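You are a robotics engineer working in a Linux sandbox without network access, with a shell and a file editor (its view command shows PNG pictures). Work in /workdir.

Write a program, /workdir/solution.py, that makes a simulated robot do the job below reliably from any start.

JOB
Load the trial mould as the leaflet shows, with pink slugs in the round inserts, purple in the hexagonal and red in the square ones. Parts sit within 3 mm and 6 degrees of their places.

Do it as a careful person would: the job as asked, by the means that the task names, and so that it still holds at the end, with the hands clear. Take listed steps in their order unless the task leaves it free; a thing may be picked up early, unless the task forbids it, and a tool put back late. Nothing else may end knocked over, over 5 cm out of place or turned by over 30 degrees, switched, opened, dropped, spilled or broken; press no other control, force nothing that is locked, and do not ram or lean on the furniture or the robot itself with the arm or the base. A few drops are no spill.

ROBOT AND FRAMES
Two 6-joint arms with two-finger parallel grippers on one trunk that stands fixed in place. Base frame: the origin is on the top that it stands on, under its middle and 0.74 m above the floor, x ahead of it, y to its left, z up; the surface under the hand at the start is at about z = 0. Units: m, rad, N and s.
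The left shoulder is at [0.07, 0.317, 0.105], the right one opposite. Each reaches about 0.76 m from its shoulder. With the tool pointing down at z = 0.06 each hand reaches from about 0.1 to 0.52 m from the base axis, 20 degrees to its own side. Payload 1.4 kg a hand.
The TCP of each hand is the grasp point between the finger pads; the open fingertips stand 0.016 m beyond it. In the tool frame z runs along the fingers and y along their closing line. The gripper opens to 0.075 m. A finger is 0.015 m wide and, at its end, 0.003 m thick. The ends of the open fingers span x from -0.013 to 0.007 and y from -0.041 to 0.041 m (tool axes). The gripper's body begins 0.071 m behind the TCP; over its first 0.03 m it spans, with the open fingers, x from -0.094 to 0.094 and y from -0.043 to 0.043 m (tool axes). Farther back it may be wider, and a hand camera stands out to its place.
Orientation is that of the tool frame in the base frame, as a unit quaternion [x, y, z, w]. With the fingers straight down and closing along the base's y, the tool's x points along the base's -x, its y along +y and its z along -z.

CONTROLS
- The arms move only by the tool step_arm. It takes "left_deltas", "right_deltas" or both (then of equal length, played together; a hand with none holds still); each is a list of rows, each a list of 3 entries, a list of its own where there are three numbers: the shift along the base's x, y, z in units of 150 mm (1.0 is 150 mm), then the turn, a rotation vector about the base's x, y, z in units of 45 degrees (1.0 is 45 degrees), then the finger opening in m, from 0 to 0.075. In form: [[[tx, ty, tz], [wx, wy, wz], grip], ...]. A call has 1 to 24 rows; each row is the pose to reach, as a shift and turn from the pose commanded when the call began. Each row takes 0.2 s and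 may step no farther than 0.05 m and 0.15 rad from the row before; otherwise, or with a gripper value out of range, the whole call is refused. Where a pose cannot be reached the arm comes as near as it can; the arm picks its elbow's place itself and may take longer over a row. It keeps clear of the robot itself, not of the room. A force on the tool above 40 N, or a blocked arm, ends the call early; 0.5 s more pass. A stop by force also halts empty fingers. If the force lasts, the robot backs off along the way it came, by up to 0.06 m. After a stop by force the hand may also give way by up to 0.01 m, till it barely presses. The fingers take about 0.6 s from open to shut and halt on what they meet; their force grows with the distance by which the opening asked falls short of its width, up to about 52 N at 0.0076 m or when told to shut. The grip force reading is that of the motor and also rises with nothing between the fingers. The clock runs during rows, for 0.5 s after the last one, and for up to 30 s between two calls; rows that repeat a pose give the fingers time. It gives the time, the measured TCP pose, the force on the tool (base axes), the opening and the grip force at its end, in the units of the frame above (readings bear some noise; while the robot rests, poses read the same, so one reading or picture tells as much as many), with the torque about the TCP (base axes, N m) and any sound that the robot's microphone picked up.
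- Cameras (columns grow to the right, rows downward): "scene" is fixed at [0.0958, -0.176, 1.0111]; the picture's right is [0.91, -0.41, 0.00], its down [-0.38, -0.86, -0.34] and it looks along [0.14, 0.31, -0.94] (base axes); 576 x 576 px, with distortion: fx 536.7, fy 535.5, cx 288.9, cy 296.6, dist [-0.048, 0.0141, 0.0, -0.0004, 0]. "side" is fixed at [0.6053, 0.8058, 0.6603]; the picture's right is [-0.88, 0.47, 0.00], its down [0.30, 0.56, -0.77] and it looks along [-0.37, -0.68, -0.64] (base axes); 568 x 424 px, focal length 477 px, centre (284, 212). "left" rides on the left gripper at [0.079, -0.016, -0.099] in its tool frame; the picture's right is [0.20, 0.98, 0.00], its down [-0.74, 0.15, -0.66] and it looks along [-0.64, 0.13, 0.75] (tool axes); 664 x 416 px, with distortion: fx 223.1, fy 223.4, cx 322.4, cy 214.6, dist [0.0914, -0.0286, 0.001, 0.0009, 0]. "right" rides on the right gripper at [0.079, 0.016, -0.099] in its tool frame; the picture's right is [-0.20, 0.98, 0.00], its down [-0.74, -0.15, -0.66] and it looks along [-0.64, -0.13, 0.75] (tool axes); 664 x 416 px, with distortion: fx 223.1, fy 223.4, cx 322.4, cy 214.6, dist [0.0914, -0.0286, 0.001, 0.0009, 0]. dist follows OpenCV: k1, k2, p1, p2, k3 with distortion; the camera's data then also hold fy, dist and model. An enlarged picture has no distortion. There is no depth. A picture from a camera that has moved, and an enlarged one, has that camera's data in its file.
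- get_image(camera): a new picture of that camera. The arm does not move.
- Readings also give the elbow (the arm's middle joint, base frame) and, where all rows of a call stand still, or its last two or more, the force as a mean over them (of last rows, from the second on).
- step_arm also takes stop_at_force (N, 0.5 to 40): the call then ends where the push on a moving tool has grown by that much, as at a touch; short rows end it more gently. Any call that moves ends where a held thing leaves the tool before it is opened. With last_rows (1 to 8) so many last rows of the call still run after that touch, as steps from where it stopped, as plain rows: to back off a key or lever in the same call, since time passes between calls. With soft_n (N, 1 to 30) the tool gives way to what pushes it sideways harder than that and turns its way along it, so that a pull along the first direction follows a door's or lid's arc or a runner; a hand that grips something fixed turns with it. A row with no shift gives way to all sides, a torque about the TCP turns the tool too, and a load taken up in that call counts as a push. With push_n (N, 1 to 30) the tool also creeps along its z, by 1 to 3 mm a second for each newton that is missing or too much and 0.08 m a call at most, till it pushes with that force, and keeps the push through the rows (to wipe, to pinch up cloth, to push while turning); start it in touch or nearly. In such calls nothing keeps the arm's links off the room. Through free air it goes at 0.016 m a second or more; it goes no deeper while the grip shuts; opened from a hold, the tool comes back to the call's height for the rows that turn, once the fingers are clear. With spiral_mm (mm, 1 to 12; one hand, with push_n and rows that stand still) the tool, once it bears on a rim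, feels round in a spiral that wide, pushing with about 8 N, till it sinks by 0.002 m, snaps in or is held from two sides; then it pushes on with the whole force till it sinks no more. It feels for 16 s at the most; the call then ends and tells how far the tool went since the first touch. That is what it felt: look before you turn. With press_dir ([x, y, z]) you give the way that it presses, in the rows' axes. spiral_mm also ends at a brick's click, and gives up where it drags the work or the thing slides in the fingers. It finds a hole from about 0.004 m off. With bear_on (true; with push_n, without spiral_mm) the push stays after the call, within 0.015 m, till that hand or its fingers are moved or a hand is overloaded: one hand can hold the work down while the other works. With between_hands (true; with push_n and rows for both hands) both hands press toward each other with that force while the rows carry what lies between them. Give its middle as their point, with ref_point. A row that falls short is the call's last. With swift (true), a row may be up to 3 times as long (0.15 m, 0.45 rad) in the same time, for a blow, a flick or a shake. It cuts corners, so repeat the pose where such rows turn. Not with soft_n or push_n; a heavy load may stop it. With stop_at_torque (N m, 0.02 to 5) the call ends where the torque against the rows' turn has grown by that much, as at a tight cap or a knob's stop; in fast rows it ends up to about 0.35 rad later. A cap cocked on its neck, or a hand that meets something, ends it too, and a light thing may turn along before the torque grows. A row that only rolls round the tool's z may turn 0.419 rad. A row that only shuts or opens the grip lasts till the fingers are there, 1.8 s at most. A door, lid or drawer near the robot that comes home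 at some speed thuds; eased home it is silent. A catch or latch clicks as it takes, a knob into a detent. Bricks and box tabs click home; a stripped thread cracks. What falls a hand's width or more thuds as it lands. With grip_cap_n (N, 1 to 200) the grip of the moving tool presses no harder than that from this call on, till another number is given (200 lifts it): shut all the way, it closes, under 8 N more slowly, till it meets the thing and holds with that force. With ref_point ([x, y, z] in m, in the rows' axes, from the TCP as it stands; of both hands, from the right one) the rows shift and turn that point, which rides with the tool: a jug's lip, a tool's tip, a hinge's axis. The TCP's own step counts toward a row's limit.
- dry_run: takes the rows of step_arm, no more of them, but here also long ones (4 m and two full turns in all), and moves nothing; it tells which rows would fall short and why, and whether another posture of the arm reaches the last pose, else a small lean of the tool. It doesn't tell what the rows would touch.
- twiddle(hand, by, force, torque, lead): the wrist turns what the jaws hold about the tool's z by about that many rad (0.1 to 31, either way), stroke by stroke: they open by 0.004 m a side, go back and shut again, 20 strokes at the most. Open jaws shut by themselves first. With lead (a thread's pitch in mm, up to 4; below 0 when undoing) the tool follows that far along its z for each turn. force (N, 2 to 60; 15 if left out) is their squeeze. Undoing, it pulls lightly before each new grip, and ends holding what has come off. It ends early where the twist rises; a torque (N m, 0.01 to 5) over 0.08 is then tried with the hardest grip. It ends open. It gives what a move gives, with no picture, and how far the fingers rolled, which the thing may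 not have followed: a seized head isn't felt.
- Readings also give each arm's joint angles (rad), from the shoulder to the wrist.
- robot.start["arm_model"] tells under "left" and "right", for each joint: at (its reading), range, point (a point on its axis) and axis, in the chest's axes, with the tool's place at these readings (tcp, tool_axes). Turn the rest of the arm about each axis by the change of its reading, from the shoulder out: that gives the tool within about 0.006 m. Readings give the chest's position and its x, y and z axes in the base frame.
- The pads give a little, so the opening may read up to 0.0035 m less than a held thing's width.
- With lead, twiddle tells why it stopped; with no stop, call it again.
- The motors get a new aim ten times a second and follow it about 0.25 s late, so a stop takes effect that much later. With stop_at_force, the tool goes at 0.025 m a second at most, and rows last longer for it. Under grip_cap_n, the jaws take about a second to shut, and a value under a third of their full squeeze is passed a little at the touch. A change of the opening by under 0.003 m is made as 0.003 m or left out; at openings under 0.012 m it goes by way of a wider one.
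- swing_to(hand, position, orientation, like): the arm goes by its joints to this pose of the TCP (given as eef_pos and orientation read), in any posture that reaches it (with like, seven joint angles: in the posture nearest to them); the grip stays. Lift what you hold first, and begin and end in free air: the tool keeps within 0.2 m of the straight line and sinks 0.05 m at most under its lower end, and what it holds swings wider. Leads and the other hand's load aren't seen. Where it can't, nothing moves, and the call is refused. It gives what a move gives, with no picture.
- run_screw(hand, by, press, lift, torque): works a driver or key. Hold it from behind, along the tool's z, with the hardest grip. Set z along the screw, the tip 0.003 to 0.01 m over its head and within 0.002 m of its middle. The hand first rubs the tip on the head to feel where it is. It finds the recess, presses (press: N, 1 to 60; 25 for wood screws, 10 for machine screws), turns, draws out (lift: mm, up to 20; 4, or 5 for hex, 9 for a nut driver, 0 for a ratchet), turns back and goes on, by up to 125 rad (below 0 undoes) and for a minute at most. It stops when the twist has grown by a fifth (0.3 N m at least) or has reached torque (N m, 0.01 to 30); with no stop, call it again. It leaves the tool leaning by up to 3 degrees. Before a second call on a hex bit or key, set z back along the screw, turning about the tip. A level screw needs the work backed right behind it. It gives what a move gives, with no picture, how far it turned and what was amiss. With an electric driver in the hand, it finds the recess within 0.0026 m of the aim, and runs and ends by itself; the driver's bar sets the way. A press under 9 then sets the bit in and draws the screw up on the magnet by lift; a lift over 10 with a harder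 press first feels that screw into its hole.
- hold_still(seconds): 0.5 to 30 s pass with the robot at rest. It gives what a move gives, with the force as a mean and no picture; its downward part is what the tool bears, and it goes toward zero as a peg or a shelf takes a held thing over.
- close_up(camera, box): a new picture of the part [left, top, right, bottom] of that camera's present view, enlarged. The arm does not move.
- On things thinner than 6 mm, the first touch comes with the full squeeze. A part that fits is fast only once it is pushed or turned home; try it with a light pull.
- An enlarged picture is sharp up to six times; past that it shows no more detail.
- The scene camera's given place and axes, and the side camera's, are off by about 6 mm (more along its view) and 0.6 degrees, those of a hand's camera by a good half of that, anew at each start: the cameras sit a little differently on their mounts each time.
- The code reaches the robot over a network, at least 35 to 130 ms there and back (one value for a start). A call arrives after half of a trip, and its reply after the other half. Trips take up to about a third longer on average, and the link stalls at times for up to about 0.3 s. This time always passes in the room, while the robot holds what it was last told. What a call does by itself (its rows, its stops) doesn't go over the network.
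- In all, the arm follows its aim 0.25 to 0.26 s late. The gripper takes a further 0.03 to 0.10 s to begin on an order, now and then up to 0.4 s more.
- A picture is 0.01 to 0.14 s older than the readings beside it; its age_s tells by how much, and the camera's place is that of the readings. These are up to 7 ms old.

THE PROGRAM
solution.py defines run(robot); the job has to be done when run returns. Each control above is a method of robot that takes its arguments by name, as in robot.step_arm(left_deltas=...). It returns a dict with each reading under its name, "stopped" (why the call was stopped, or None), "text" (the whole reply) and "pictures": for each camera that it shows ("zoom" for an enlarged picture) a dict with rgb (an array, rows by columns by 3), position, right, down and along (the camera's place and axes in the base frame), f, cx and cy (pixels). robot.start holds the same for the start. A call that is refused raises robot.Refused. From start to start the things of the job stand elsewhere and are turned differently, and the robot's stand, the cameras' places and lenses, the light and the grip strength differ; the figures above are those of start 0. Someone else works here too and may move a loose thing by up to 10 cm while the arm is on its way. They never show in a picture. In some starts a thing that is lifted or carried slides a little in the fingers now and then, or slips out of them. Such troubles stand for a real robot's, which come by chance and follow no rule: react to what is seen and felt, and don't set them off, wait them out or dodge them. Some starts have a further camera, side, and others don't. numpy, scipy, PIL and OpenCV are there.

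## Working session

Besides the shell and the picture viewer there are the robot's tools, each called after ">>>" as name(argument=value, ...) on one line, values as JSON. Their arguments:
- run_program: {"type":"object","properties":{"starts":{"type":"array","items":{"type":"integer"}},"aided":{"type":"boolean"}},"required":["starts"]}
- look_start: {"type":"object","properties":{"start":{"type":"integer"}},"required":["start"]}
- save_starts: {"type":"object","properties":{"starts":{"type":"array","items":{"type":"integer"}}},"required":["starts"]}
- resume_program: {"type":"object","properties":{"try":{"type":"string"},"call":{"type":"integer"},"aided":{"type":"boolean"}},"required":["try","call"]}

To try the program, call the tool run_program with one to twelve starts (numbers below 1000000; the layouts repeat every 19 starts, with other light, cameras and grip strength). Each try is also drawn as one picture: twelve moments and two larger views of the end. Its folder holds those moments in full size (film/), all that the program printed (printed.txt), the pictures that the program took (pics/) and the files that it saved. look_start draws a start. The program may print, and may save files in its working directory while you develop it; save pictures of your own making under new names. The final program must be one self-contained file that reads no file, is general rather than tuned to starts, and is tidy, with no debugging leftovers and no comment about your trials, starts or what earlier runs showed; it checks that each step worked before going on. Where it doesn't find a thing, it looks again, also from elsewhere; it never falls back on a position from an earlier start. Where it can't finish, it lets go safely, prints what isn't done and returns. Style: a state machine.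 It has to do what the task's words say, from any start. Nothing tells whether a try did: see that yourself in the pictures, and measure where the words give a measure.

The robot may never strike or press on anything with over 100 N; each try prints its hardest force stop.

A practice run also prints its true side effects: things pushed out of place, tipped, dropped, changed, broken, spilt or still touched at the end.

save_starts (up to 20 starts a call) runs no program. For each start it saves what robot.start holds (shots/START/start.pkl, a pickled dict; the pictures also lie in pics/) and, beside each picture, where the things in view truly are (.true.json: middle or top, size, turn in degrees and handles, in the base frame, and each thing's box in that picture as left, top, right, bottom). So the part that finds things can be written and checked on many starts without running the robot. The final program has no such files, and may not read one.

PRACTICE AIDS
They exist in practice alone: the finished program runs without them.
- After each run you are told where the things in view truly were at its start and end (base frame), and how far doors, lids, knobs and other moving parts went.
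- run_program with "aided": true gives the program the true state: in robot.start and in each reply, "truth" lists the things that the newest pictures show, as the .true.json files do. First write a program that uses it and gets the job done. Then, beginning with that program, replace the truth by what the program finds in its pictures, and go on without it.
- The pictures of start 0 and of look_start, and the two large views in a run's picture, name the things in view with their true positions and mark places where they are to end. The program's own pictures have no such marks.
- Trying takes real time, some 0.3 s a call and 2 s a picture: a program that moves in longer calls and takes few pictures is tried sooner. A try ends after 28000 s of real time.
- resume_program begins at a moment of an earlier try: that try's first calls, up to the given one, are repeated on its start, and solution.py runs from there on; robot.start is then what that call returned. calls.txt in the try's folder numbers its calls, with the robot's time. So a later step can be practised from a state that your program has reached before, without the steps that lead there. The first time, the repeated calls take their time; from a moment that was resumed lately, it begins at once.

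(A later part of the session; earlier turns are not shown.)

```bash
cd /workdir && cat dev/src/e_view* dev/src/f_kin* dev/src/g_hand*
```

```text
# ---------------------------------------------------------------------------- pictures and fitting

class View:
    """A picture with its lens, the camera's pose and the blocks that hide parts of the scene."""

    def __init__(self, picture, camera, blocks=()):
        self.picture, self.rgb, self.camera, self.blocks = picture, picture["rgb"], camera, list(blocks)
        self.size = np.array(self.rgb.shape[1::-1])
        self.focal = np.array([picture["f"], picture.get("fy", picture["f"])])
        self.centre = np.array([picture["cx"], picture["cy"]]) - 0.5
        self.distortion = np.array(picture.get("dist", np.zeros(5)), float)
        self.tone = cv2.GaussianBlur(self.rgb.astype(np.float32) / 255, (0, 0), 0.7)
        self.hsv = cv2.cvtColor(self.tone, cv2.COLOR_RGB2HSV)
        self.fields = {}

    @property
    def eye(self):
        return self.camera[:3, 3]

    def project(self, points):
        local = (np.asarray(points) - self.eye) @ self.camera[:3, :3]
        depth = np.maximum(local[..., 2], 1e-4)
        x, y = local[..., 0] / depth, local[..., 1] / depth
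        k1, k2, p1, p2, k3 = self.distortion
        square = np.minimum(x * x + y * y, 3.0)
        gain = 1 + square * (k1 + square * (k2 + square * k3))
        return np.stack([x * gain + 2 * p1 * x * y + p2 * (square + 2 * x * x),
                         y * gain + p1 * (square + 2 * y * y) + 2 * p2 * x * y], -1) * self.focal + self.centre

    def rays(self, pixels):
        ideal = cv2.undistortPoints(((np.reshape(pixels, (-1, 1, 2)) - self.centre) / self.focal),
                                    np.eye(3), self.distortion)[:, 0]
        return unit(np.column_stack([ideal, np.ones(len(ideal))])) @ self.camera[:3, :3].T

    def on_plane(self, pixels, z):
        rays = self.rays(pixels)
        return self.eye + rays * ((z - self.eye[2]) / np.minimum(rays[:, 2], -1e-3))[:, None]

    def inside(self, pixels, border=3):
        return ((pixels > border) & (pixels < self.size - 1 - border)).all(-1)

    def sees(self, points, blocks=()):
        return self.inside(self.project(points)) & ~hidden(points, self.eye, self.blocks + list(blocks), 1 * MM)

    def scale_at(self, point):
        """Pixels per metre at a point."""
        return self.focal[0] / max((point - self.eye) @ self.camera[:3, 2], 0.03)

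    @staticmethod
    def sample(image, pixels):
        pixels = pixels.astype(np.float32)
        return cv2.remap(image, pixels[..., 0], pixels[..., 1], cv2.INTER_LINEAR, borderMode=cv2.BORDER_REPLICATE)

    def tint(self, colour):
        """A picture that is 1 where this one has the colour, else 0."""
        hue, saturation, value = np.moveaxis(self.hsv, -1, 0)
        return np.any([((hue - first) % 360 <= last - first) & (saturation >= pale) & (saturation <= rich)
                       & (value >= dark) & (value <= bright)
                       for (first, last), (pale, rich), (dark, bright) in COLOURS[colour]], 0).astype(np.float32)

    @cached_property
    def open(self):
        """A picture that is 1 where the view is not blocked."""
        pixels = np.dstack(np.meshgrid(*(np.arange(2.0, size, 4) for size in self.size)))
        blocked = hidden(self.eye + self.rays(pixels), self.eye, self.blocks, 2 * MM)
        return cv2.resize(1 - blocked.reshape(pixels.shape[:2]).astype(np.float32), tuple(self.size))

    def from_above(self, colour, points):
        """How much of a colour a grid of points shows, and which of them are in view."""
        pixels = self.project(points)
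        return self.sample(self.tint(colour), pixels), (self.sample(self.open, pixels) > 0.9) & self.inside(pixels)

    def share(self, kind, where, blocks=()):
        """The share of what is in view of a thing that has its colour."""
        corners = self.project(apply(where, kind.shape.points))
        pixels = np.dstack(np.meshgrid(*np.linspace(corners.min(0), corners.max(0), 40).T))
        rays = self.rays(pixels)
        shown = self.inside(pixels).ravel() & (first_hit(self.eye, rays, placed(kind.shape.blocks, where))
                                               < first_hit(self.eye, rays, self.blocks + list(blocks), 0.5 * MM))
        return self.sample(self.tint(kind.colour), pixels).ravel()[shown].sum() / max(shown.sum(), 1)

    def edge_field(self, blur):
        """Edge strength as a vector at twice the edge normal's angle, spread over about blur pixels."""
        level = max(0, round(2 * np.log2(max(blur, 1))))
        if not self.fields:
            gx, gy = (cv2.Sobel(np.sqrt(self.tone), cv2.CV_32F, *order) / 8 for order in ((1, 0), (0, 1)))
            doubled = np.dstack([(gx * gx - gy * gy).sum(2), 2 * (gx * gy).sum(2)])
            power = length(doubled)[..., None]
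            self.fields[None] = doubled / (power + 0.02 ** 2)
        if level not in self.fields:
            self.fields[level] = cv2.GaussianBlur(self.fields[None], (0, 0), 2 ** (level / 2))
        return self.fields[level]


class Outline:
    """The visible edge points of a shape at some pose in a view, and how they move with the pose."""

    def __init__(self, view, shape, where, blocks=()):
        eye = apply(inverse(where), view.eye)
        points, tangents, weights = shape.edges_facing(eye)
        keep = ~hidden(points + 2 * MM * unit(eye - points), eye, shape.blocks, -0.1 * MM)
        self.whole = weights[keep].sum()
        keep[keep] = view.sees(apply(where, points[keep]), blocks)
        points, tangents, self.weights = points[keep], tangents[keep], weights[keep]
        world = apply(where, points)
        self.pixels = view.project(world)
        slide = np.stack([view.project(world + 1e-5 * axis) - self.pixels for axis in where[:3, :3].T], -1) / 1e-5
        self.motion = np.concatenate([slide, np.cross((points - shape.middle)[:, None], slide)], -1)
        run = np.einsum("nij,nj->ni", slide, tangents)
        self.scale = view.scale_at(apply(where, shape.middle))
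        self.weights = self.weights * np.minimum(length(run) / self.scale, 1)
        self.along = unit(run)
        self.across = self.along[:, ::-1] * [1, -1]

    def overlap(self, other):
        """The share of this outline that runs along another."""
        offsets = (other.pixels - self.pixels[:, None]) / self.scale
        shared = ((np.abs(self.along @ other.along.T) > 0.95) & (length(offsets) < 3 * MM)
                  & (np.abs((offsets * other.across).sum(-1)) < 1.2 * MM))
        return self.weights[shared.any(1)].sum() / max(self.weights.sum(), MM)

    def support(self, view, steps, blur):
        """Mean edge support after each of many small changes of pose."""
        every = max(1, len(self.pixels) // 150)
        across, weights = self.across[::every], self.weights[::every]
        moved = self.pixels[::every] + (steps @ self.motion[::every].reshape(-1, 6).T).reshape(len(steps), -1, 2)
        doubled = np.column_stack([across[:, 0] ** 2 - across[:, 1] ** 2, 2 * across[:, 0] * across[:, 1]])
        values = view.sample(view.edge_field(blur), moved) * view.inside(moved, 0)[..., None]
        return values.reshape(len(steps), -1) @ (doubled * weights[:, None]).ravel() / weights.sum()

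    def match(self, view, reach):
        """Distance to the likeliest picture edge across each point, and how clear that edge is."""
        offsets = np.arange(-reach - 1.5, reach + 1.51, 0.5)
        line = self.pixels[:, None] + offsets[:, None] * self.across[:, None]
        profile = sum(view.sample(view.tone, line + k * self.along[:, None]) for k in (-1.2, 0, 1.2)) / 3
        slope = length((profile[:, 3:] - profile[:, :-3]) / np.sqrt(profile.mean(1, keepdims=True) + 0.01)) / 3
        offsets = offsets[1:-2] + 0.25
        peaks = (slope[:, 1:-1] >= slope[:, :-2]) & (slope[:, 1:-1] > slope[:, 2:])
        appeal = peaks * np.sqrt(slope[:, 1:-1]) * np.exp(-(offsets[1:-1] / reach) ** 2)
        rows, best = np.arange(len(slope)), appeal.argmax(1) + 1
        left, top, right = (slope[rows, best + k] for k in (-1, 0, 1))
        distance = offsets[best] + np.clip(0.25 * (left - right) / np.minimum(left - 2 * top + right, -1e-9), -0.5, 0.5)
        return distance, top ** 2 / (top ** 2 + 0.015 ** 2) * (appeal.max(1) > 0)


@dataclass
class Fit:
    """A fitted pose: the share of edges found, the share and length of those in view, and the information gained."""
    where: np.ndarray
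    quality: float = 0.0
    seen: float = 0.0
    extent: float = 0.0
    information: np.ndarray = field(default_factory=lambda: np.zeros((6, 6)))

    @property
    def merit(self):
        """The length of edge that is found beyond what chance would give."""
        return (self.quality - 0.3) * self.extent


def spread(shift, rise, lean, yaw):
    """Standard deviations of a pose along and about the base axes, from mm and degrees."""
    return np.array([shift * MM, shift * MM, rise * MM, lean * DEG, lean * DEG, yaw * DEG]) + 1e-6


def own_axes(where):
    """The matrix that takes a step in a pose's own axes to the base axes."""
    return np.kron(np.eye(2), where[:3, :3])


def refine(views, shape, start, prior, sigma, blocks, reaches):
    """Pull a shape's edges on to those in the pictures, looking less far (mm) in each round."""
    where, stiffness = start, own_axes(prior).T @ np.diag(sigma ** -2) @ own_axes(prior)
    for reach in reaches:
        slopes, distances, weights, widths, seen = [], [], [], [], 0.0
        for view in views:
            outline = Outline(view, shape, where, blocks)
            if len(outline.pixels) < 8:
                continue
            pixels = max(reach * MM * outline.scale, 1.5)
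            distance, clarity = outline.match(view, pixels)
            noise = np.hypot(0.35, 0.08 * MM * outline.scale)
            slopes.append(np.einsum("ni,nij->nj", outline.across, outline.motion) / noise)
            distances.append(distance / noise)
            weights.append(np.column_stack([outline.weights, clarity]))
            widths.append(np.full(len(distance), max(0.3 * pixels / noise, 1.0)))
            seen = max(seen, outline.weights.sum() / outline.whole)
        if not slopes:
            return Fit(where)
        slopes, distances, weights, widths = map(np.concatenate, (slopes, distances, weights, widths))
        drift, step = step_between(prior, where, shape.middle), np.zeros(6)
        for _ in range(5):
            trust = weights.prod(1) / (4 * MM) / (1 + ((distances - slopes @ step) / widths) ** 2) ** 1.5
            information = slopes.T @ (slopes * trust[:, None])
            step = np.linalg.solve(information + stiffness, slopes.T @ (trust * distances) - stiffness @ drift)
        where = nudged(where, step, shape.middle)
    found = weights.prod(1) * np.exp(-0.5 * ((distances - slopes @ step) / 2.0) ** 2)
    return Fit(where, found.sum() / weights[:, 0].sum(), seen, weights[:, 0].sum(), information)


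def locate(views, shape, guesses, sigma, blocks=(), tries=600):
    """Best fit of a shape near any of the guessed poses, each uncertain by sigma."""
    random, view, leads = np.random.default_rng(0), views[0], []
    play = max(sigma[:3].max(), sigma[3:5].max() * shape.radius / 2)
    for guess in guesses:
        outline = Outline(view, shape, guess, blocks)
        if len(outline.pixels) < 8:
            continue
        steps, size = np.zeros((1, 6)), 1.0
        while True:
            blur = max(0.4 * size * play, 0.5 * MM) * outline.scale
            steps = np.vstack([steps, steps[random.integers(len(steps), size=tries)]
                               + random.normal(size=(tries, 6)) * sigma * size])
            score = outline.support(view, steps @ own_axes(guess), blur) * np.exp(-0.02 * ((steps / sigma) ** 2).sum(1))
            steps, size = steps[np.argsort(-score)[:12]], size / 2
            if size * play < 0.4 * MM:
                break
        leads.append((score.max() * outline.weights.sum(), nudged(guess, steps[0] @ own_axes(guess), shape.middle), guess))
    leads.sort(key=lambda lead: -lead[0])
    fits = [refine(views, shape, start, guess, sigma, blocks, reaches) for _, start, guess in leads[:3 + len(leads) // 8]
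            for reaches in ((2.0, 1.2, 0.7, 0.5, 0.4), (0.7, 0.5, 0.4))]
    return max(fits, key=lambda fit: fit.merit, default=Fit(guesses[0]))


# ---------------------------------------------------------------------------- kinematics and calibration

class Linkage:
    """The arm's geometry.  Angles: swing, shoulder, elbow, wrist pitch, wrist side tilt and roll."""

    LOW = np.array([-2.4, -1.5, 0.42, -1.495, -1.495, -2.02])
    HIGH = np.array([2.4, 2.02, 3.01, 1.495, 1.495, 2.02])

    def __init__(self, model, chest):
        points, axes = np.array(model["point"]) + chest, np.array(model["axis"])
        self.foot = points[0] * [1, 1, 0]
        self.shoulder = np.array([length(points[1, :2] - points[0, :2]), 0, points[1, 2]])
        self.upper, self.fore = length(points[3] - points[1]), length(points[4] - points[3])
        self.crank = model["at"][3] - np.arccos(unit(points[3] - points[1]) @ unit(points[4] - points[3]))
        wrist = points[5] + axes[5] * ((points[6] - points[5]) @ axes[5])
        self.drop = length(wrist - points[4])
        self.tool = np.array(model["tool_axes"]) @ (np.array(model["tcp"]) + chest - wrist)

    def joints(self, angles):
        """Places of the shoulder, elbow, pitch joint and wrist, and the tool's rotation."""
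        swing, shoulder, elbow, pitch, side, roll = np.moveaxis(angles, -1, 0)
        plane, places = about(2, swing), [np.broadcast_to(self.shoulder, angles.shape[:-1] + (3,))]
        for link, angle in ((self.upper, shoulder), (self.fore, shoulder + elbow - self.crank),
                            (self.drop, shoulder + elbow + pitch)):
            places.append(places[-1] + link * np.stack([np.sin(angle), 0 * angle, np.cos(angle)], -1))
        rotation = plane @ about(1, shoulder + elbow + pitch - np.pi) @ about(0, side) @ about(2, roll) @ DOWN
        return [self.foot + np.einsum("...ij,...j->...i", plane, place) for place in places], rotation

    def forward(self, angles):
        places, rotation = self.joints(angles)
        return pose(places[-1] + rotation @ self.tool, rotation)

    def solve(self, tool):
        """Angles for tool poses; out of reach, the elbow comes out straight."""
        wrist = tool[..., :3, 3] - tool[..., :3, :3] @ self.tool - self.foot
        swing = np.arctan2(wrist[..., 1], wrist[..., 0])
        local = about(2, -swing) @ tool[..., :3, :3] @ DOWN
        tilt = np.arctan2(-local[..., 0, 2], local[..., 2, 2])
        out = length(wrist[..., :2]) - self.drop * np.sin(tilt) - self.shoulder[0]
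        up = wrist[..., 2] + self.drop * np.cos(tilt) - self.shoulder[2]
        bend = np.arccos(np.clip((out ** 2 + up ** 2 - self.upper ** 2 - self.fore ** 2)
                                 / (2 * self.upper * self.fore), -1, 1))
        shoulder = np.arctan2(out, up) - np.arctan2(self.fore * np.sin(bend), self.upper + self.fore * np.cos(bend))
        elbow = bend + self.crank
        return np.stack([swing, shoulder, elbow, np.pi - tilt - shoulder - elbow,
                         -np.arcsin(np.clip(local[..., 1, 2], -1, 1)),
                         np.arctan2(local[..., 1, 0], local[..., 1, 1])], -1)


class Calibration:
    """The errors of the arm's joints, its stand and its camera's place, from views of the mould and the fingers.

    The values are six joint offsets, six for the camera, and the stand's height and two leans."""

    SIGMA = np.r_[np.array([0.01, 2, 2, 5, 3, 5]) * DEG, spread(3.5, 3.5, 0.35, 0.35), 2 * MM, 1.5 * DEG, 1.5 * DEG]
    PLAY = np.array([0.03, 0.05, 0.05, 0.15, 0.2, 0.2]) * DEG

    def __init__(self, linkage, nominal_mount):
        self.linkage, self.nominal_mount = linkage, nominal_mount
        self.values = np.zeros(len(self.SIGMA))
        self.sightings, self.fingers = [], []

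    def stand(self, values):
        return nudged(np.eye(4), np.r_[0, 0, values[12:15], 0], self.linkage.foot)

    def true_tool(self, reading, values=None):
        values = self.values if values is None else values
        return self.stand(values) @ self.linkage.forward(self.linkage.solve(reading) + values[:6])

    def angles_for(self, tool):
        return self.linkage.solve(inverse(self.stand(self.values)) @ tool) - self.values[:6]

    def reading_for(self, tool):
        """The readings at tool poses, or as near to them as the joints allow."""
        return self.linkage.forward(np.clip(self.angles_for(tool), Linkage.LOW, Linkage.HIGH))

    def nearest(self, tool):
        return self.true_tool(self.reading_for(tool))

    def mount(self, values=None):
        values = self.values if values is None else values
        return nudged(self.nominal_mount, values[6:12], np.zeros(3))

    def add_fingers(self, camera, fit):
        """A fit of the fingers' outline, which ties the camera to the tool."""
        covariance = np.linalg.inv(fit.information + np.eye(6)) + np.diag(spread(0.8, 0.8, 0.6, 0.6) ** 2)
        self.fingers.append((inverse(camera) @ fit.where, np.linalg.cholesky(np.linalg.inv(covariance)).T))

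    def add_sighting(self, reading, camera, fit):
        """A fit of the mould, weighted by its information and by the play in the joints."""
        angles, relative = self.linkage.solve(reading), inverse(camera) @ fit.where
        wobble = self.linkage.forward(angles + np.diag(self.PLAY)) @ inverse(self.linkage.forward(angles))
        play = step_between(fit.where, wobble @ fit.where, MOULD.shape.middle)
        covariance = np.linalg.inv(fit.information + np.eye(6)) + play.T @ play + np.diag(spread(0.15, 0.15, 0.05, 0.05) ** 2)
        self.sightings.append((reading, relative, np.linalg.cholesky(np.linalg.inv(covariance)).T))

    def solve(self, mould):
        """Update the calibration; returns the mould's pose in the corrected frame."""
        readings, relatives, weights = map(np.array, zip(*self.sightings))

        def residuals(x):
            seen = self.true_tool(readings, x) @ self.mount(x) @ relatives
            errors = step_between(seen, flat_pose(x[-3], x[-2], 0, x[-1]), MOULD.shape.middle)
            fingers = [weight @ step_between(self.mount(x) @ relative, np.eye(4), np.zeros(3))
                       for relative, weight in self.fingers]
            return np.concatenate([np.einsum("nij,nj->ni", weights, errors).ravel(), *fingers, x[:-3] / self.SIGMA])

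        start = np.r_[self.values, mould[0, 3], mould[1, 3], yaw_of(mould)]
        result = least_squares(residuals, start, x_scale=0.01, loss="soft_l1", f_scale=2.0)
        self.values, (x, y, yaw) = result.x[:-3], result.x[-3:]
        return flat_pose(x, y, 0, yaw)


def camera_pose(picture):
    axes = np.column_stack([picture["right"], picture["down"], picture["along"]])
    return pose(picture["position"], Rotation.from_matrix(axes).as_matrix())


# ---------------------------------------------------------------------------- the hand

def aim(position, heading, tilt=0.0):
    """Tool poses that face along a heading, with the fingers tilted forward from straight down."""
    return pose(position, about(2, heading) @ about(1, -tilt) @ DOWN)


class Hand:
    """One arm with its gripper and camera.  Poses are in the calibrated frame."""

    WIDE = 0.075

    def __init__(self, robot, side):
        self.robot, self.side = robot, side
        self.read(robot.start)
        self.linkage = Linkage(robot.start["arm_model"][side], robot.start["chest position"])
        self.lens = robot.start["pictures"][side]
        self.calibration = Calibration(self.linkage, inverse(self.reading) @ camera_pose(self.lens))
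        self.opening = self.WIDE
        self.read(robot.hold_still(seconds=0.5))

    def read(self, reply):
        rotation = Rotation.from_quat(reply[f"{self.side}_orientation"]).as_matrix()
        self.reading, self.width = pose(reply[f"{self.side}_eef_pos"], rotation), reply[f"{self.side}_grip_width"]
        return reply.get("stopped")

    @property
    def tool(self):
        return self.calibration.true_tool(self.reading)

    def azimuth(self, point):
        offset = point[..., :2] - self.linkage.foot[:2]
        return np.arctan2(offset[..., 1], offset[..., 0])

    def station(self, radius, azimuth, z, swivel=0.0, tilt=0.0):
        """The tool pose in reach that comes nearest to one given about the arm's foot."""
        return self.calibration.nearest(flat_pose(*self.linkage.foot, azimuth) @ aim((radius, 0, z), swivel, tilt))

    def reaches(self, tool):
        angles = self.calibration.angles_for(tool)
        return np.abs(np.clip(angles, Linkage.LOW, Linkage.HIGH) - angles).max() < 0.3 * DEG

    def attainable(self, tools):
        """Tool poses, tilted forward about the pads as far as the wrist's pitch needs."""
        for _ in range(12):
            angles = self.calibration.angles_for(tools)
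            excess = np.clip(angles[..., 3:4] - Linkage.HIGH[3], 0, 0.4)
            if excess.max() < 0.1 * DEG:
                break
            pads = pose((tools @ pose(PAD))[..., :3, 3])
            tools = pads @ pose(rotation=turn(-0.35 * excess * about(2, angles[..., 0])[..., 1])) @ inverse(pads) @ tools
        return self.calibration.nearest(tools)

    def rows(self, path, opening):
        goals = self.calibration.reading_for(np.array(path))
        shifts, turns = goals[:, :3, 3] - self.reading[:3, 3], rotvec(goals @ inverse(self.reading))
        for row in range(1, len(turns)):
            if length(turns[row] - turns[row - 1]) > np.pi:
                turns[row] -= 2 * np.pi * unit(turns[row])
        return {f"{self.side}_deltas": [[list(shift / 0.15), list(turned / (45 * DEG)), opening]
                                        for shift, turned in zip(shifts, turns)]}

    def follow(self, path, pace=35 * MM, **options):
        """Move through some poses at a pace per row; returns why the arm stopped early, or None."""
        start, steps = self.tool, []
        for goal in self.attainable(np.array(path)):
            step = step_between(start, goal, np.zeros(3))
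            count = int(max(length(step[:3]) / pace, length(step[3:]) / (3.6 * pace))) + 1
            steps += list(nudged(start, np.outer(np.arange(1, count + 1) / count, step), np.zeros(3)))
            start = goal
        for first in range(0, len(steps), 24):
            batch = steps[first:first + 24]
            if stopped := self.read(self.robot.step_arm(**self.rows(batch, self.opening), **options)):
                return stopped
            if length(self.calibration.reading_for(batch[-1])[:3, 3] - self.reading[:3, 3]) > 30 * MM:
                return "the pose is out of reach"
        return None

    def can_follow(self, path, opening):
        """Whether the robot finds all of a path in reach and clear of itself."""
        chosen = np.unique(np.linspace(0, len(path) - 1, 20).round().astype(int))
        return "every row is in reach" in self.robot.dry_run(**self.rows(np.array(path)[chosen], opening))["text"]

    def set_fingers(self, opening, **options):
        self.opening = opening
        self.read(self.robot.step_arm(**{f"{self.side}_deltas": [[[0, 0, 0], [0, 0, 0], opening]] * 2}, **options))

    def view(self, picture):
        self.reading = camera_pose(picture) @ inverse(self.calibration.nominal_mount)
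        return View(picture, self.tool @ self.calibration.mount(), placed(hand_blocks(self.width), self.tool))

    def look(self):
        return self.view(self.robot.get_image(camera=self.side)["pictures"][self.side])

    def zoom(self, point, radius):
        """An enlarged view of what lies within a radius of a point."""
        whole = View(self.lens, self.tool @ self.calibration.mount())
        half = np.clip(radius * whole.scale_at(point), whole.size[1] / 12, whole.size[1] / 2) * whole.size / whole.size[1]
        corner = np.clip(whole.project(point) - half, 0, whole.size - 2 * half)
        reply = self.robot.close_up(camera=self.side, box=[int(v) for v in (*corner, *(corner + 2 * half))])
        return self.view(reply["pictures"]["zoom"])
```

```bash
cd /workdir && cat dev/src/h_bench* dev/src/i_plan*
```

```text
# ---------------------------------------------------------------------------- what is on the bench

ANY_LEAN = range(0, 181, 30)
CELL = 4 * MM
GRID = np.dstack([*np.meshgrid(np.arange(-0.2, 0.85, CELL), np.arange(-0.95, 0.95, CELL), indexing="ij"), np.zeros((263, 475))])


@dataclass(eq=False)
class Thing:
    """A thing that has been found; a seated one is placed relative to its host."""
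    kind: Kind
    local: np.ndarray
    host: "Thing" = None
    seat: int = None
    merit: float = 0.0      # of the fit that found it
    sure: bool = True       # whether that fit leaves no doubt

    @property
    def where(self):
        return self.host.where @ self.local if self.host else self.local

    @property
    def middle(self):
        return apply(self.where, self.kind.shape.middle)

    @property
    def fallen(self):
        return lean_of(self.where) > 10 * DEG

    @property
    def level(self):
        """The height of a large thing's face."""
        return (self.local[2, 3] if self.host else 0.0) + self.kind.patch[2] * MM

    def is_at(self, where):
        """Whether a pose agrees with its own, as closely as a seated part should."""
        error, axis = apply(where, self.kind.shape.middle) - self.middle, where[:3, 2] @ self.where[:3, 2]
        return length(error[:2]) < 4 * MM and abs(error[2]) < 2.6 * MM and (abs(axis) if self.kind.reversible else axis) > np.cos(5 * DEG)

    def move(self, where):
        if self.host:
            self.host.move(where @ inverse(self.local))
        else:
            self.local = where

    def distance(self, points):
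        """How far points lie beside it, as seen from above."""
        sides = hull(apply(self.where, self.kind.shape.points)[:, :2])
        return (points[..., :2] @ sides[:, :2].T + sides[:, 2]).max(-1)

    def covers(self, points, margin=0.0):
        return self.distance(points) < margin


def patch_kernel(kind, yaw):
    """A filter that answers to a patch of the kind's size with nothing of that colour around it."""
    half, rim = np.array(kind.patch[:2]) * MM, 16 * MM
    span = np.arange(-int((length(half) + rim) / CELL) - 1, int((length(half) + rim) / CELL) + 2) * CELL
    local = np.dstack(np.meshgrid(span, span, indexing="ij")) @ about(2, yaw)[:2, :2]
    beyond = (np.abs(local) - half).max(-1) if kind.large else length(local) - half[0]
    inner, ring = beyond < 0, (beyond > CELL) & (beyond < CELL + rim)
    return (inner / inner.sum() - ring / ring.sum()).astype(np.float32)


def leads(view, kind, count, level=None, contrast=False):
    """Level poses at which a view shows something of a kind's size and colour.

    With contrast, only what is lighter or darker than its surroundings counts."""
    points = GRID + (level or kind.patch[2] * MM) * UP
    share, seen = view.from_above(kind.colour, points)
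    if contrast:
        value = view.sample(view.rgb.max(2), view.project(points))
        share = share * (cv2.absdiff(value, cv2.medianBlur(value, 19)) > 12)
    share = np.where(seen, share, 0.4).astype(np.float32)
    yaws = np.arange(0, 180, 6) * DEG if kind.large else [0.0]
    answers = np.array([cv2.filter2D(share, -1, patch_kernel(kind, yaw)) for yaw in yaws])
    best, result = answers.max(0) * (seen | kind.large), []
    while len(result) < count and best.max() > 0.3:
        i, j = np.unravel_index(best.argmax(), best.shape)
        result.append(flat_pose(*points[i, j], yaws[answers[:, i, j].argmax()]))
        best[length(points - points[i, j]) < (kind.patch[0] + 16) * MM] = 0
    return result


def attitudes(kind, leans):
    """Rotations that lean a small part's axis by each of some angles, in all directions and with all spins."""
    return np.array([about(2, heading * DEG) @ about(1, lean * DEG) @ about(2, spin * DEG)
                     for lean in leans if lean <= 90 or not kind.reversible
                     for heading in np.arange(0, 360, 20 / max(np.sin(lean * DEG), 0.05))
                     for spin in np.arange(0, 360 / kind.shape.symmetry, 30 if lean % 180 else 15)])


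def track(views, kind, shape, where, sigma, blocks, sure=0.72):
    """A thing's fit near its last pose or, if that is not sure, after it has slid or tipped."""
    fit = locate(views, shape, [where], sigma, blocks)
    if fit.quality > sure:
        return fit
    if kind.large:
        rotations = np.array([where[:3, :3] @ turn((x * DEG, y * DEG, 0)) for x in range(-21, 22, 7) for y in (-5, 0, 5)])
    else:
        rotations = attitudes(kind, ANY_LEAN)
    guesses = pose(apply(where, kind.shape.middle), rotations) @ pose(-kind.shape.middle)
    other = locate(views, shape, guesses, spread(6, 6, *((2.5, 3) if kind.large else (9, 9))), blocks)
    other.where = max(other.where @ kind.twins, key=lambda twin: np.trace(twin[:3, :3].T @ where[:3, :3]))
    return other if other.merit > 1.1 * fit.merit else fit


def signed_distance(area):
    """Distance of each cell from an area, negative inside it; specks do not count."""
    area = cv2.morphologyEx(area.astype(np.uint8), cv2.MORPH_OPEN, np.ones((6, 6), np.uint8))
    return (cv2.distanceTransform(1 - area, cv2.DIST_L2, 5) - cv2.distanceTransform(area, cv2.DIST_L2, 5)) * CELL


class Bench:
    """The things found so far, and a map of the rest: bare top, the sloping leaflet and anything else."""

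    def __init__(self, foot):
        self.foot, self.things = foot, []
        self.bare, self.paper = length(GRID - foot) < 0.125, np.zeros(GRID.shape[:2], bool)
        self.distances = np.ones((*GRID.shape[:2], 2), np.float32)

    def all(self, *kinds):
        return [thing for thing in self.things if thing.kind in kinds]

    def one(self, kind):
        return next(iter(self.all(kind)), None)

    def missing(self, kind):
        return max(max(len(kind.seats), 1) - len(self.all(kind)), 0)

    def wanted(self, kind):
        """Whether any of a kind is missing or in doubt."""
        return self.missing(kind) or not all(thing.sure for thing in self.all(kind))

    def free_seats(self, kind):
        taken = [thing.seat for thing in self.all(kind)]
        return [seat for seat in range(len(kind.seats)) if seat not in taken]

    def level(self):
        """Take the mould to lie flat on the bench top again."""
        self.one(MOULD).move(levelled(self.one(MOULD).where, 0))

    def seat_pose(self, kind, seat):
        return self.one(kind.host).where @ kind.seats[seat]

    def vacancies(self, *kinds):
        """The parts that are yet to be seated, as if they were."""
        return [Thing(kind, kind.seats[seat], host, seat)
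                for kind in kinds for host in self.all(kind.host) for seat in self.free_seats(kind)]

    def settled(self, kind, where):
        """A part at a pose: seated if it is home in a free seat, else loose."""
        return next((part for part in self.vacancies(kind) if part.is_at(where)), Thing(kind, where))

    def exposed(self):
        """The seated parts that the lid does not cover."""
        return [thing for thing in self.things if thing.host and (self.free_seats(LID) or thing.kind in (LID, DIAL))]

    def shape_of(self, thing):
        """A thing's shape with all that is seated on it."""
        return thing.kind.shape.joined([(self.shape_of(part), part.local) for part in self.things if part.host is thing])

    def blocks(self, but=None):
        """What hides the view, apart from one thing and what is seated on it."""
        return [block for thing in self.things if but is None or but not in (thing, thing.host)
                if thing.sure or thing.kind.large for block in placed(thing.kind.shape.blocks, thing.where)]

    def top(self):
        """The height above which the way is free."""
        return max([0.07] + [apply(thing.where, thing.kind.shape.points)[:, 2].max() for thing in self.things]) + 18 * MM

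    def support(self, point):
        """The height at which a part would rest at a point, and the kind of thing that would carry it."""
        under = [(thing.level, thing.kind) for thing in self.things if thing.kind.large and thing.covers(point)]
        return max(under, key=lambda pair: pair[0], default=(0.0, None))

    def explains(self, view, point, colour=None):
        """Whether the line of sight through a point meets a known small thing, of any colour or of one."""
        sight = unit(point - view.eye)
        return any(length(np.cross(thing.middle - view.eye, sight)) < thing.kind.shape.radius + 8 * MM
                   for thing in self.things if thing.sure and not thing.kind.large and colour in (None, thing.kind.colour))

    def echoes(self, view, kind, where):
        """The share of a thing's outline in a view that the known large things already account for."""
        outline, share = Outline(view, kind.shape, where, self.blocks(self.one(kind) if kind.large else None)), 0.0
        for thing in self.all(*KINDS[:KINDS.index(kind)]):
            if thing.kind.large and thing.covers(where[:3, 3], 50 * MM):
                fit = locate([view], self.shape_of(thing), [thing.where], spread(3, 1.5, 0.5, 1), self.blocks(thing))
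                share += outline.overlap(Outline(view, self.shape_of(thing), fit.where, self.blocks(thing)))
        return share

    def carries(self, point):
        """Whether the bench top or a known thing lies under a point, as far as the map tells."""
        return self.room_from_others(point * (1, 1, 0)) > -25 * MM

    def add(self, thing):
        """Enter a thing in place of those that have its room or its role, unless they are more surely recognised."""
        def clashes(other):
            if thing.kind.large and other.kind.large:
                return abs(other.middle[2] - thing.middle[2]) < 15 * MM and other.covers(thing.middle)
            return thing.kind.large == other.kind.large and length(other.middle - thing.middle) < 10 * MM

        def rank(other):
            return other.host is not None, -KINDS.index(other.kind) * other.kind.large, other.sure, other.merit

        rivals = [other for other in self.things if clashes(other)]
        if not self.missing(thing.kind) and thing.kind not in (other.kind for other in rivals):
            rivals.append(min(self.all(thing.kind), key=rank))
        if all(rank(thing) > rank(other) for other in rivals):
            self.forget(*rivals)
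            self.things.append(thing)
            self.bare |= thing.covers(GRID, 12 * MM)

    def forget(self, *things):
        self.things = [thing for thing in self.things if thing not in things and thing.host not in things]

    def doubt(self):
        """Let any new sighting count for more than what is known of the loose things."""
        for thing in self.things:
            if not thing.host and thing.kind is not MOULD:
                thing.merit, thing.sure = 0.0, False

    def chart(self, view):
        """Add what a view shows of the bench top to the map."""
        green, seen = view.from_above("green", GRID)
        white, _ = view.from_above("steel", GRID)
        self.bare |= seen & (green > 0.5) & (length(GRID - view.eye) < 0.7)
        self.paper |= cv2.blur(white * seen, (7, 7)) > 0.4
        self.distances = np.dstack([signed_distance(~self.bare), signed_distance(~self.bare & ~self.paper)])

    def room_from_things(self, points):
        """Distance of points from the bench top and from the known things."""
        room = points[..., 2].copy()
        for thing in self.things:
            near = length(points - thing.middle) < thing.kind.shape.radius + 50 * MM
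            nearby = points[near]
            for planes in placed(thing.kind.shape.blocks, thing.where):
                room[near] = np.minimum(room[near], (nearby @ planes[:, :3].T + planes[:, 3]).max(-1))
        return room

    def room_from_others(self, points):
        """Distance of points from all else, which is taken to be tall; paper is taken to lean back."""
        cells = np.clip(((points[..., :2] - GRID[0, 0, :2]) / CELL).round().astype(int), 0, np.array(GRID.shape[:2]) - 1)
        anything, upright = np.moveaxis(self.distances[cells[..., 0], cells[..., 1]], -1, 0)
        return np.minimum(anything + 0.5 * points[..., 2], upright)

    def room_around(self, points):
        """Distance of points from everything, as seen from above."""
        return np.min([self.room_from_others(points * (1, 1, 0)), *(thing.distance(points) for thing in self.things)], 0)

    def free_spots(self, count):
        """Places on the bench top, in easy reach, with the most room around them."""
        points = GRID[::3, ::3].reshape(-1, 3)
        points = points[(length(points - self.foot) > 0.17) & (length(points - self.foot) < 0.33) & (points[:, 0] > 0.12)]
        worth, spots = np.minimum(self.room_around(points), 0.12) - 0.1 * np.abs(length(points - self.foot) - 0.23), []
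        while len(spots) < count and (not spots or worth.max() > 35 * MM):
            spots.append(points[worth.argmax()])
            worth[length(points - spots[-1]) < 60 * MM] = 0
        return np.array(spots)

    def guesses(self, view, kind, lead, leans):
        """Poses in which a small part may rest, at one of some leans, on the line of sight through a point."""
        pixel, shape, result = view.project(lead), kind.shape, []
        for level in sorted({0.0, *(thing.level for thing in self.things if thing.kind.large)}):
            for rotation in attitudes(kind, leans):
                sunk = kind.sunk * MM * (rotation[2, 2] > 0.99)
                height = level - sunk - ((shape.points - shape.middle) @ rotation[2]).min()
                point = view.on_plane(pixel, kind.patch[2] * MM if len(leans) == 1 else height + sunk / 2)[0]
                face, under = self.support(point)
                if abs(face - level) < MM and (under is RACK or not sunk):
                    result.append(pose((*point[:2], height), rotation) @ pose(-shape.middle))
        return result


# ---------------------------------------------------------------------------- planning

TILTS = np.arange(-180, 180, 5) * DEG


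def grips(kind, fallen, skew, twist):
    """Tool poses in a part's frame with the pads on either side of its axis.

    The pads may be skewed towards its ends or twisted towards its corners, in degrees."""
    holds = kind.other_holds[:1] if skew else (kind.hold, *kind.other_holds) if fallen else (kind.hold,)
    twists = {0, 30} if fallen and kind.shape.symmetry == 6 else {twist, -twist}    # a lying hexagon offers its corners
    tools = [pose((0, 0, hold * MM), about(2, spin * DEG) @ about(1, angle * DEG)) @ aim((0, 0, 0), 90 * DEG, TILTS)
             for hold in holds for spin in twists for angle in {skew, -skew}]
    return np.vstack(tools) @ pose(-(TIP if fallen else PAD))


def open_for(kind, extra, grip=None):
    """The opening that leaves some mm more than a part needs, as a rule or in some grips."""
    span = kind.width * MM if grip is None or kind.large else np.ptp(grip[..., :3, 1] @ kind.shape.points.T, axis=-1).max()
    return min(span + extra * MM, Hand.WIDE)


def alike(tools, tool):
    """Which tool poses hardly differ from one."""
    return (length(tools[..., :3, 3] - tool[:3, 3]) < 20 * MM) & (length(tools[..., :3, :3] - tool[:3, :3]).max(-1) < 0.08)


def letting_go(kind, tools, seat):
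    """Tool poses with a part in a seat, raised so far that the fingertips stay off the seat's rim."""
    lowest = apply(tools, FINGERTIPS)[..., 2].min(-1) - seat[2, 3]
    return raised(tools, 0 if kind.large else np.clip((kind.entry + 3) * MM - lowest, 0, (kind.entry - 7) * MM))


class Planner:
    """Chooses grips, places and routes that suit the arm's joints and keep the hand off everything."""

    def __init__(self, hand, bench):
        self.hand, self.bench = hand, bench

    def body(self, opening, load):
        """Points of the hand and of its load in the tool frame, and the room that each should have."""
        points = hand_points(opening, self.hand.calibration.mount()[:3, 3])
        if load is not None:
            points = np.vstack([points, load])
        return points, np.minimum(3.5 * MM + 0.15 * length(points[:, ::2] - (0, 16 * MM)), 18 * MM)

    def room_from_arm(self, points, angles):
        """Distance of points from the arm's own foot plate, shoulder and upper arm."""
        (shoulder, elbow, *_), _ = self.hand.linkage.joints(angles)
        offset, axis = points - shoulder[..., None, :], (elbow - shoulder)[..., None, :]
        share = np.clip((offset * axis).sum(-1) / (axis * axis).sum(-1), 0, 1)
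        plate = (np.abs(points - self.bench.foot) - (0.044, 0.096, 0.031)).max(-1)
        return np.min([plate, length(offset + 6 * MM * UP) - 0.048, length(offset - share[..., None] * axis) - 0.027], 0)

    def lifted(self, tools, load=None):
        """Tool poses raised until the hand and its load pass over everything, neither too near the shoulder nor too far."""
        body, top = self.body(Hand.WIDE, load)[0], self.bench.top()
        for _ in range(12):
            tools = self.hand.attainable(tools)
            points, angles = apply(tools, body), self.hand.calibration.angles_for(tools)
            climb = np.maximum(top - points[..., 2].min(-1), 0)
            cramped = (self.room_from_arm(points, angles).min(-1) < 8 * MM) & (climb < MM)
            outward = np.where(angles[..., 2] < Linkage.LOW[2] + 0.1, -10 * MM, 10 * MM * cramped)
            if climb.max() < MM and not outward.any():
                break
            tools = shifted(raised(tools, climb), outward[..., None] * about(2, angles[..., 0])[..., 0])
        return tools

    def cost(self, tools, opening, load=None):
        """How near tool poses bring the joints to their ends and the hand to anything; infinite where too near."""
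        angles = self.hand.calibration.angles_for(tools)
        play = np.minimum(angles - Linkage.LOW, Linkage.HIGH - angles)
        cost = 0.6 * (np.clip(1 - play / 0.3, 0, 1) ** 2).sum(-1) + angles[..., 4:] ** 2 @ (0.3, 0.05)
        valid = (play.min(-1) > -1e-4) & (tools[..., 2, 2] < -0.3)
        if valid.any():
            body, wanted = self.body(opening, load)
            points = apply(tools[valid], body)
            known = (self.bench.room_from_things(points) / wanted).min(-1)
            vague = (self.bench.room_from_others(points) / wanted).min(-1)
            own = self.room_from_arm(points, angles[valid]).min(-1) / (18 * MM)
            tight = np.maximum(1 - np.stack([known, vague, own], -1), 0) ** 2 @ (3, 1, 2)
            cost[valid] += np.where((known > 0.15) & (own > -0.5), tight, np.inf)
        return np.where(valid, cost, np.inf)

    def route(self, goal, opening, load=None):
        """Tool poses from above the present one to above another, straight in the joints or by way of open ground."""
        linkage, ends = self.hand.linkage, self.lifted(np.array([self.hand.tool, goal]), load)
        hubs = [self.hand.station(0.22, self.hand.azimuth(end[:3, 3]), 0.15) for end in ends]
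        options = []
        for via in ([], hubs[:1], hubs[1:], hubs):
            angles = linkage.solve(np.array([ends[0], *via, ends[1]]))
            legs = [np.linspace(first, last, int(np.abs(last - first).max() / 0.08) + 2)[1:]
                    for first, last in zip(angles, angles[1:])]
            path = self.lifted(linkage.forward(np.vstack([angles[:1], *legs])), load)
            cost = np.minimum(self.cost(path, opening, load), 50)
            options.append((cost[1:].max() + 0.3 * len(via), path))
        return list(min(options, key=lambda option: option[0])[1])

    def feasible(self, tool, opening, load=None):
        return self.hand.can_follow([*self.route(tool, opening, load), tool], opening)

    def visit_cost(self, tools, opening, parts):
        """The cost of tool poses at some poses of a part, and of lifting that part from there."""
        cost = self.cost(tools, opening)
        valid = np.isfinite(cost)
        climb = np.broadcast_to(np.maximum(self.bench.top() - parts[..., 2, 3], 0), cost.shape)
        cost[valid] += 0.5 * np.minimum(self.cost(raised(tools[valid], climb[valid]), opening), 6)
        return cost

    def seatings(self, kind, options):
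        """For each grip, the tool poses at which a part is let go in a free seat, and their costs."""
        seats = np.array([self.bench.seat_pose(kind, seat) for seat in self.bench.free_seats(kind)])
        targets = (seats[:, None] @ kind.twins).reshape(-1, 4, 4)
        goals = letting_go(kind, targets @ options[:, None], seats[0])
        return goals, self.visit_cost(goals, open_for(kind, 8), targets)

    def restings(self, kind, options):
        """For each grip, tool poses at which a part is set down on the bench, and their costs; upright is best."""
        tools = np.vstack([aim(spot, self.hand.azimuth(spot) + swivel * DEG, np.arange(-40, 51, 5) * DEG)
                           for spot in self.bench.free_spots(4) for swivel in (-90, -45, 0, 45, 90)])
        parts = tools @ inverse(options)[:, None]
        climb = 2 * MM - apply(parts, kind.shape.probes)[..., 2].min(-1)
        goals, parts, lean = raised(tools, climb), raised(parts, climb), np.arccos(np.clip(parts[..., 2, 2], -1, 1))
        ends = [(np.pi / 2, 4)] if kind.sunk else [(0, 0), (np.pi / 2, 4), (np.pi, 0 if kind.reversible else 8)]
        cost = np.min([price + 8 * (lean - rest) ** 2 for rest, price in ends], 0)
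        hopeful = cost < cost.min() + 6
        room = self.bench.room_around(apply(parts[hopeful], kind.shape.probes)).min(-1)
        cost[hopeful] += self.visit_cost(goals[hopeful], open_for(kind, 14), parts[hopeful]) + 10 * np.maximum(1 - room / 0.02, 0) ** 2
        return goals, np.where(hopeful, cost, np.inf)

    def grip(self, thing, options, placings):
        """The best twin of a thing and the best of some grips that also serve for one of some placings, or None."""
        kind, opening = thing.kind, open_for(thing.kind, 14, options)
        tools = thing.where @ kind.twins @ options[:, None]
        cost = self.visit_cost(tools, opening, thing.where)
        usable = np.isfinite(cost).any(1)
        if not usable.any():
            return None
        options, tools = options[usable], tools[usable]
        tilts = np.arctan2(options[:, 1, 2], -options[:, 2, 2])
        cost = cost[usable] + 0.5 * np.minimum((tilts[:, None] - 10 * DEG) ** 2, 1)
        goals, prices = placings(kind, options)
        for _ in range(16):
            total = cost + prices.min(1, keepdims=True)
            option, twin = np.unravel_index(total.argmin(), total.shape)
            if np.isinf(total[option, twin]):
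                break
            tool, goal = tools[option, twin], goals[option, prices[option].argmin()]
            if not self.feasible(tool, opening):
                cost[alike(tools, tool)] = np.inf
            elif not self.feasible(goal, opening):
                prices[alike(goals, goal)] = np.inf
            else:
                return kind.twins[twin], options[option]
        return None

    def place(self, kind, hold, placings):
        """The best of some placings for a held part, as a tool pose, or None."""
        (goals,), (cost,) = placings(kind, inverse(hold)[None])
        opening, load = open_for(kind, 9), apply(hold, kind.shape.probes)
        best = [goals[k] for k in cost.argsort()[:12] if np.isfinite(cost[k])]
        return next((goal for goal in best if self.feasible(goal, opening, load)), None)
```

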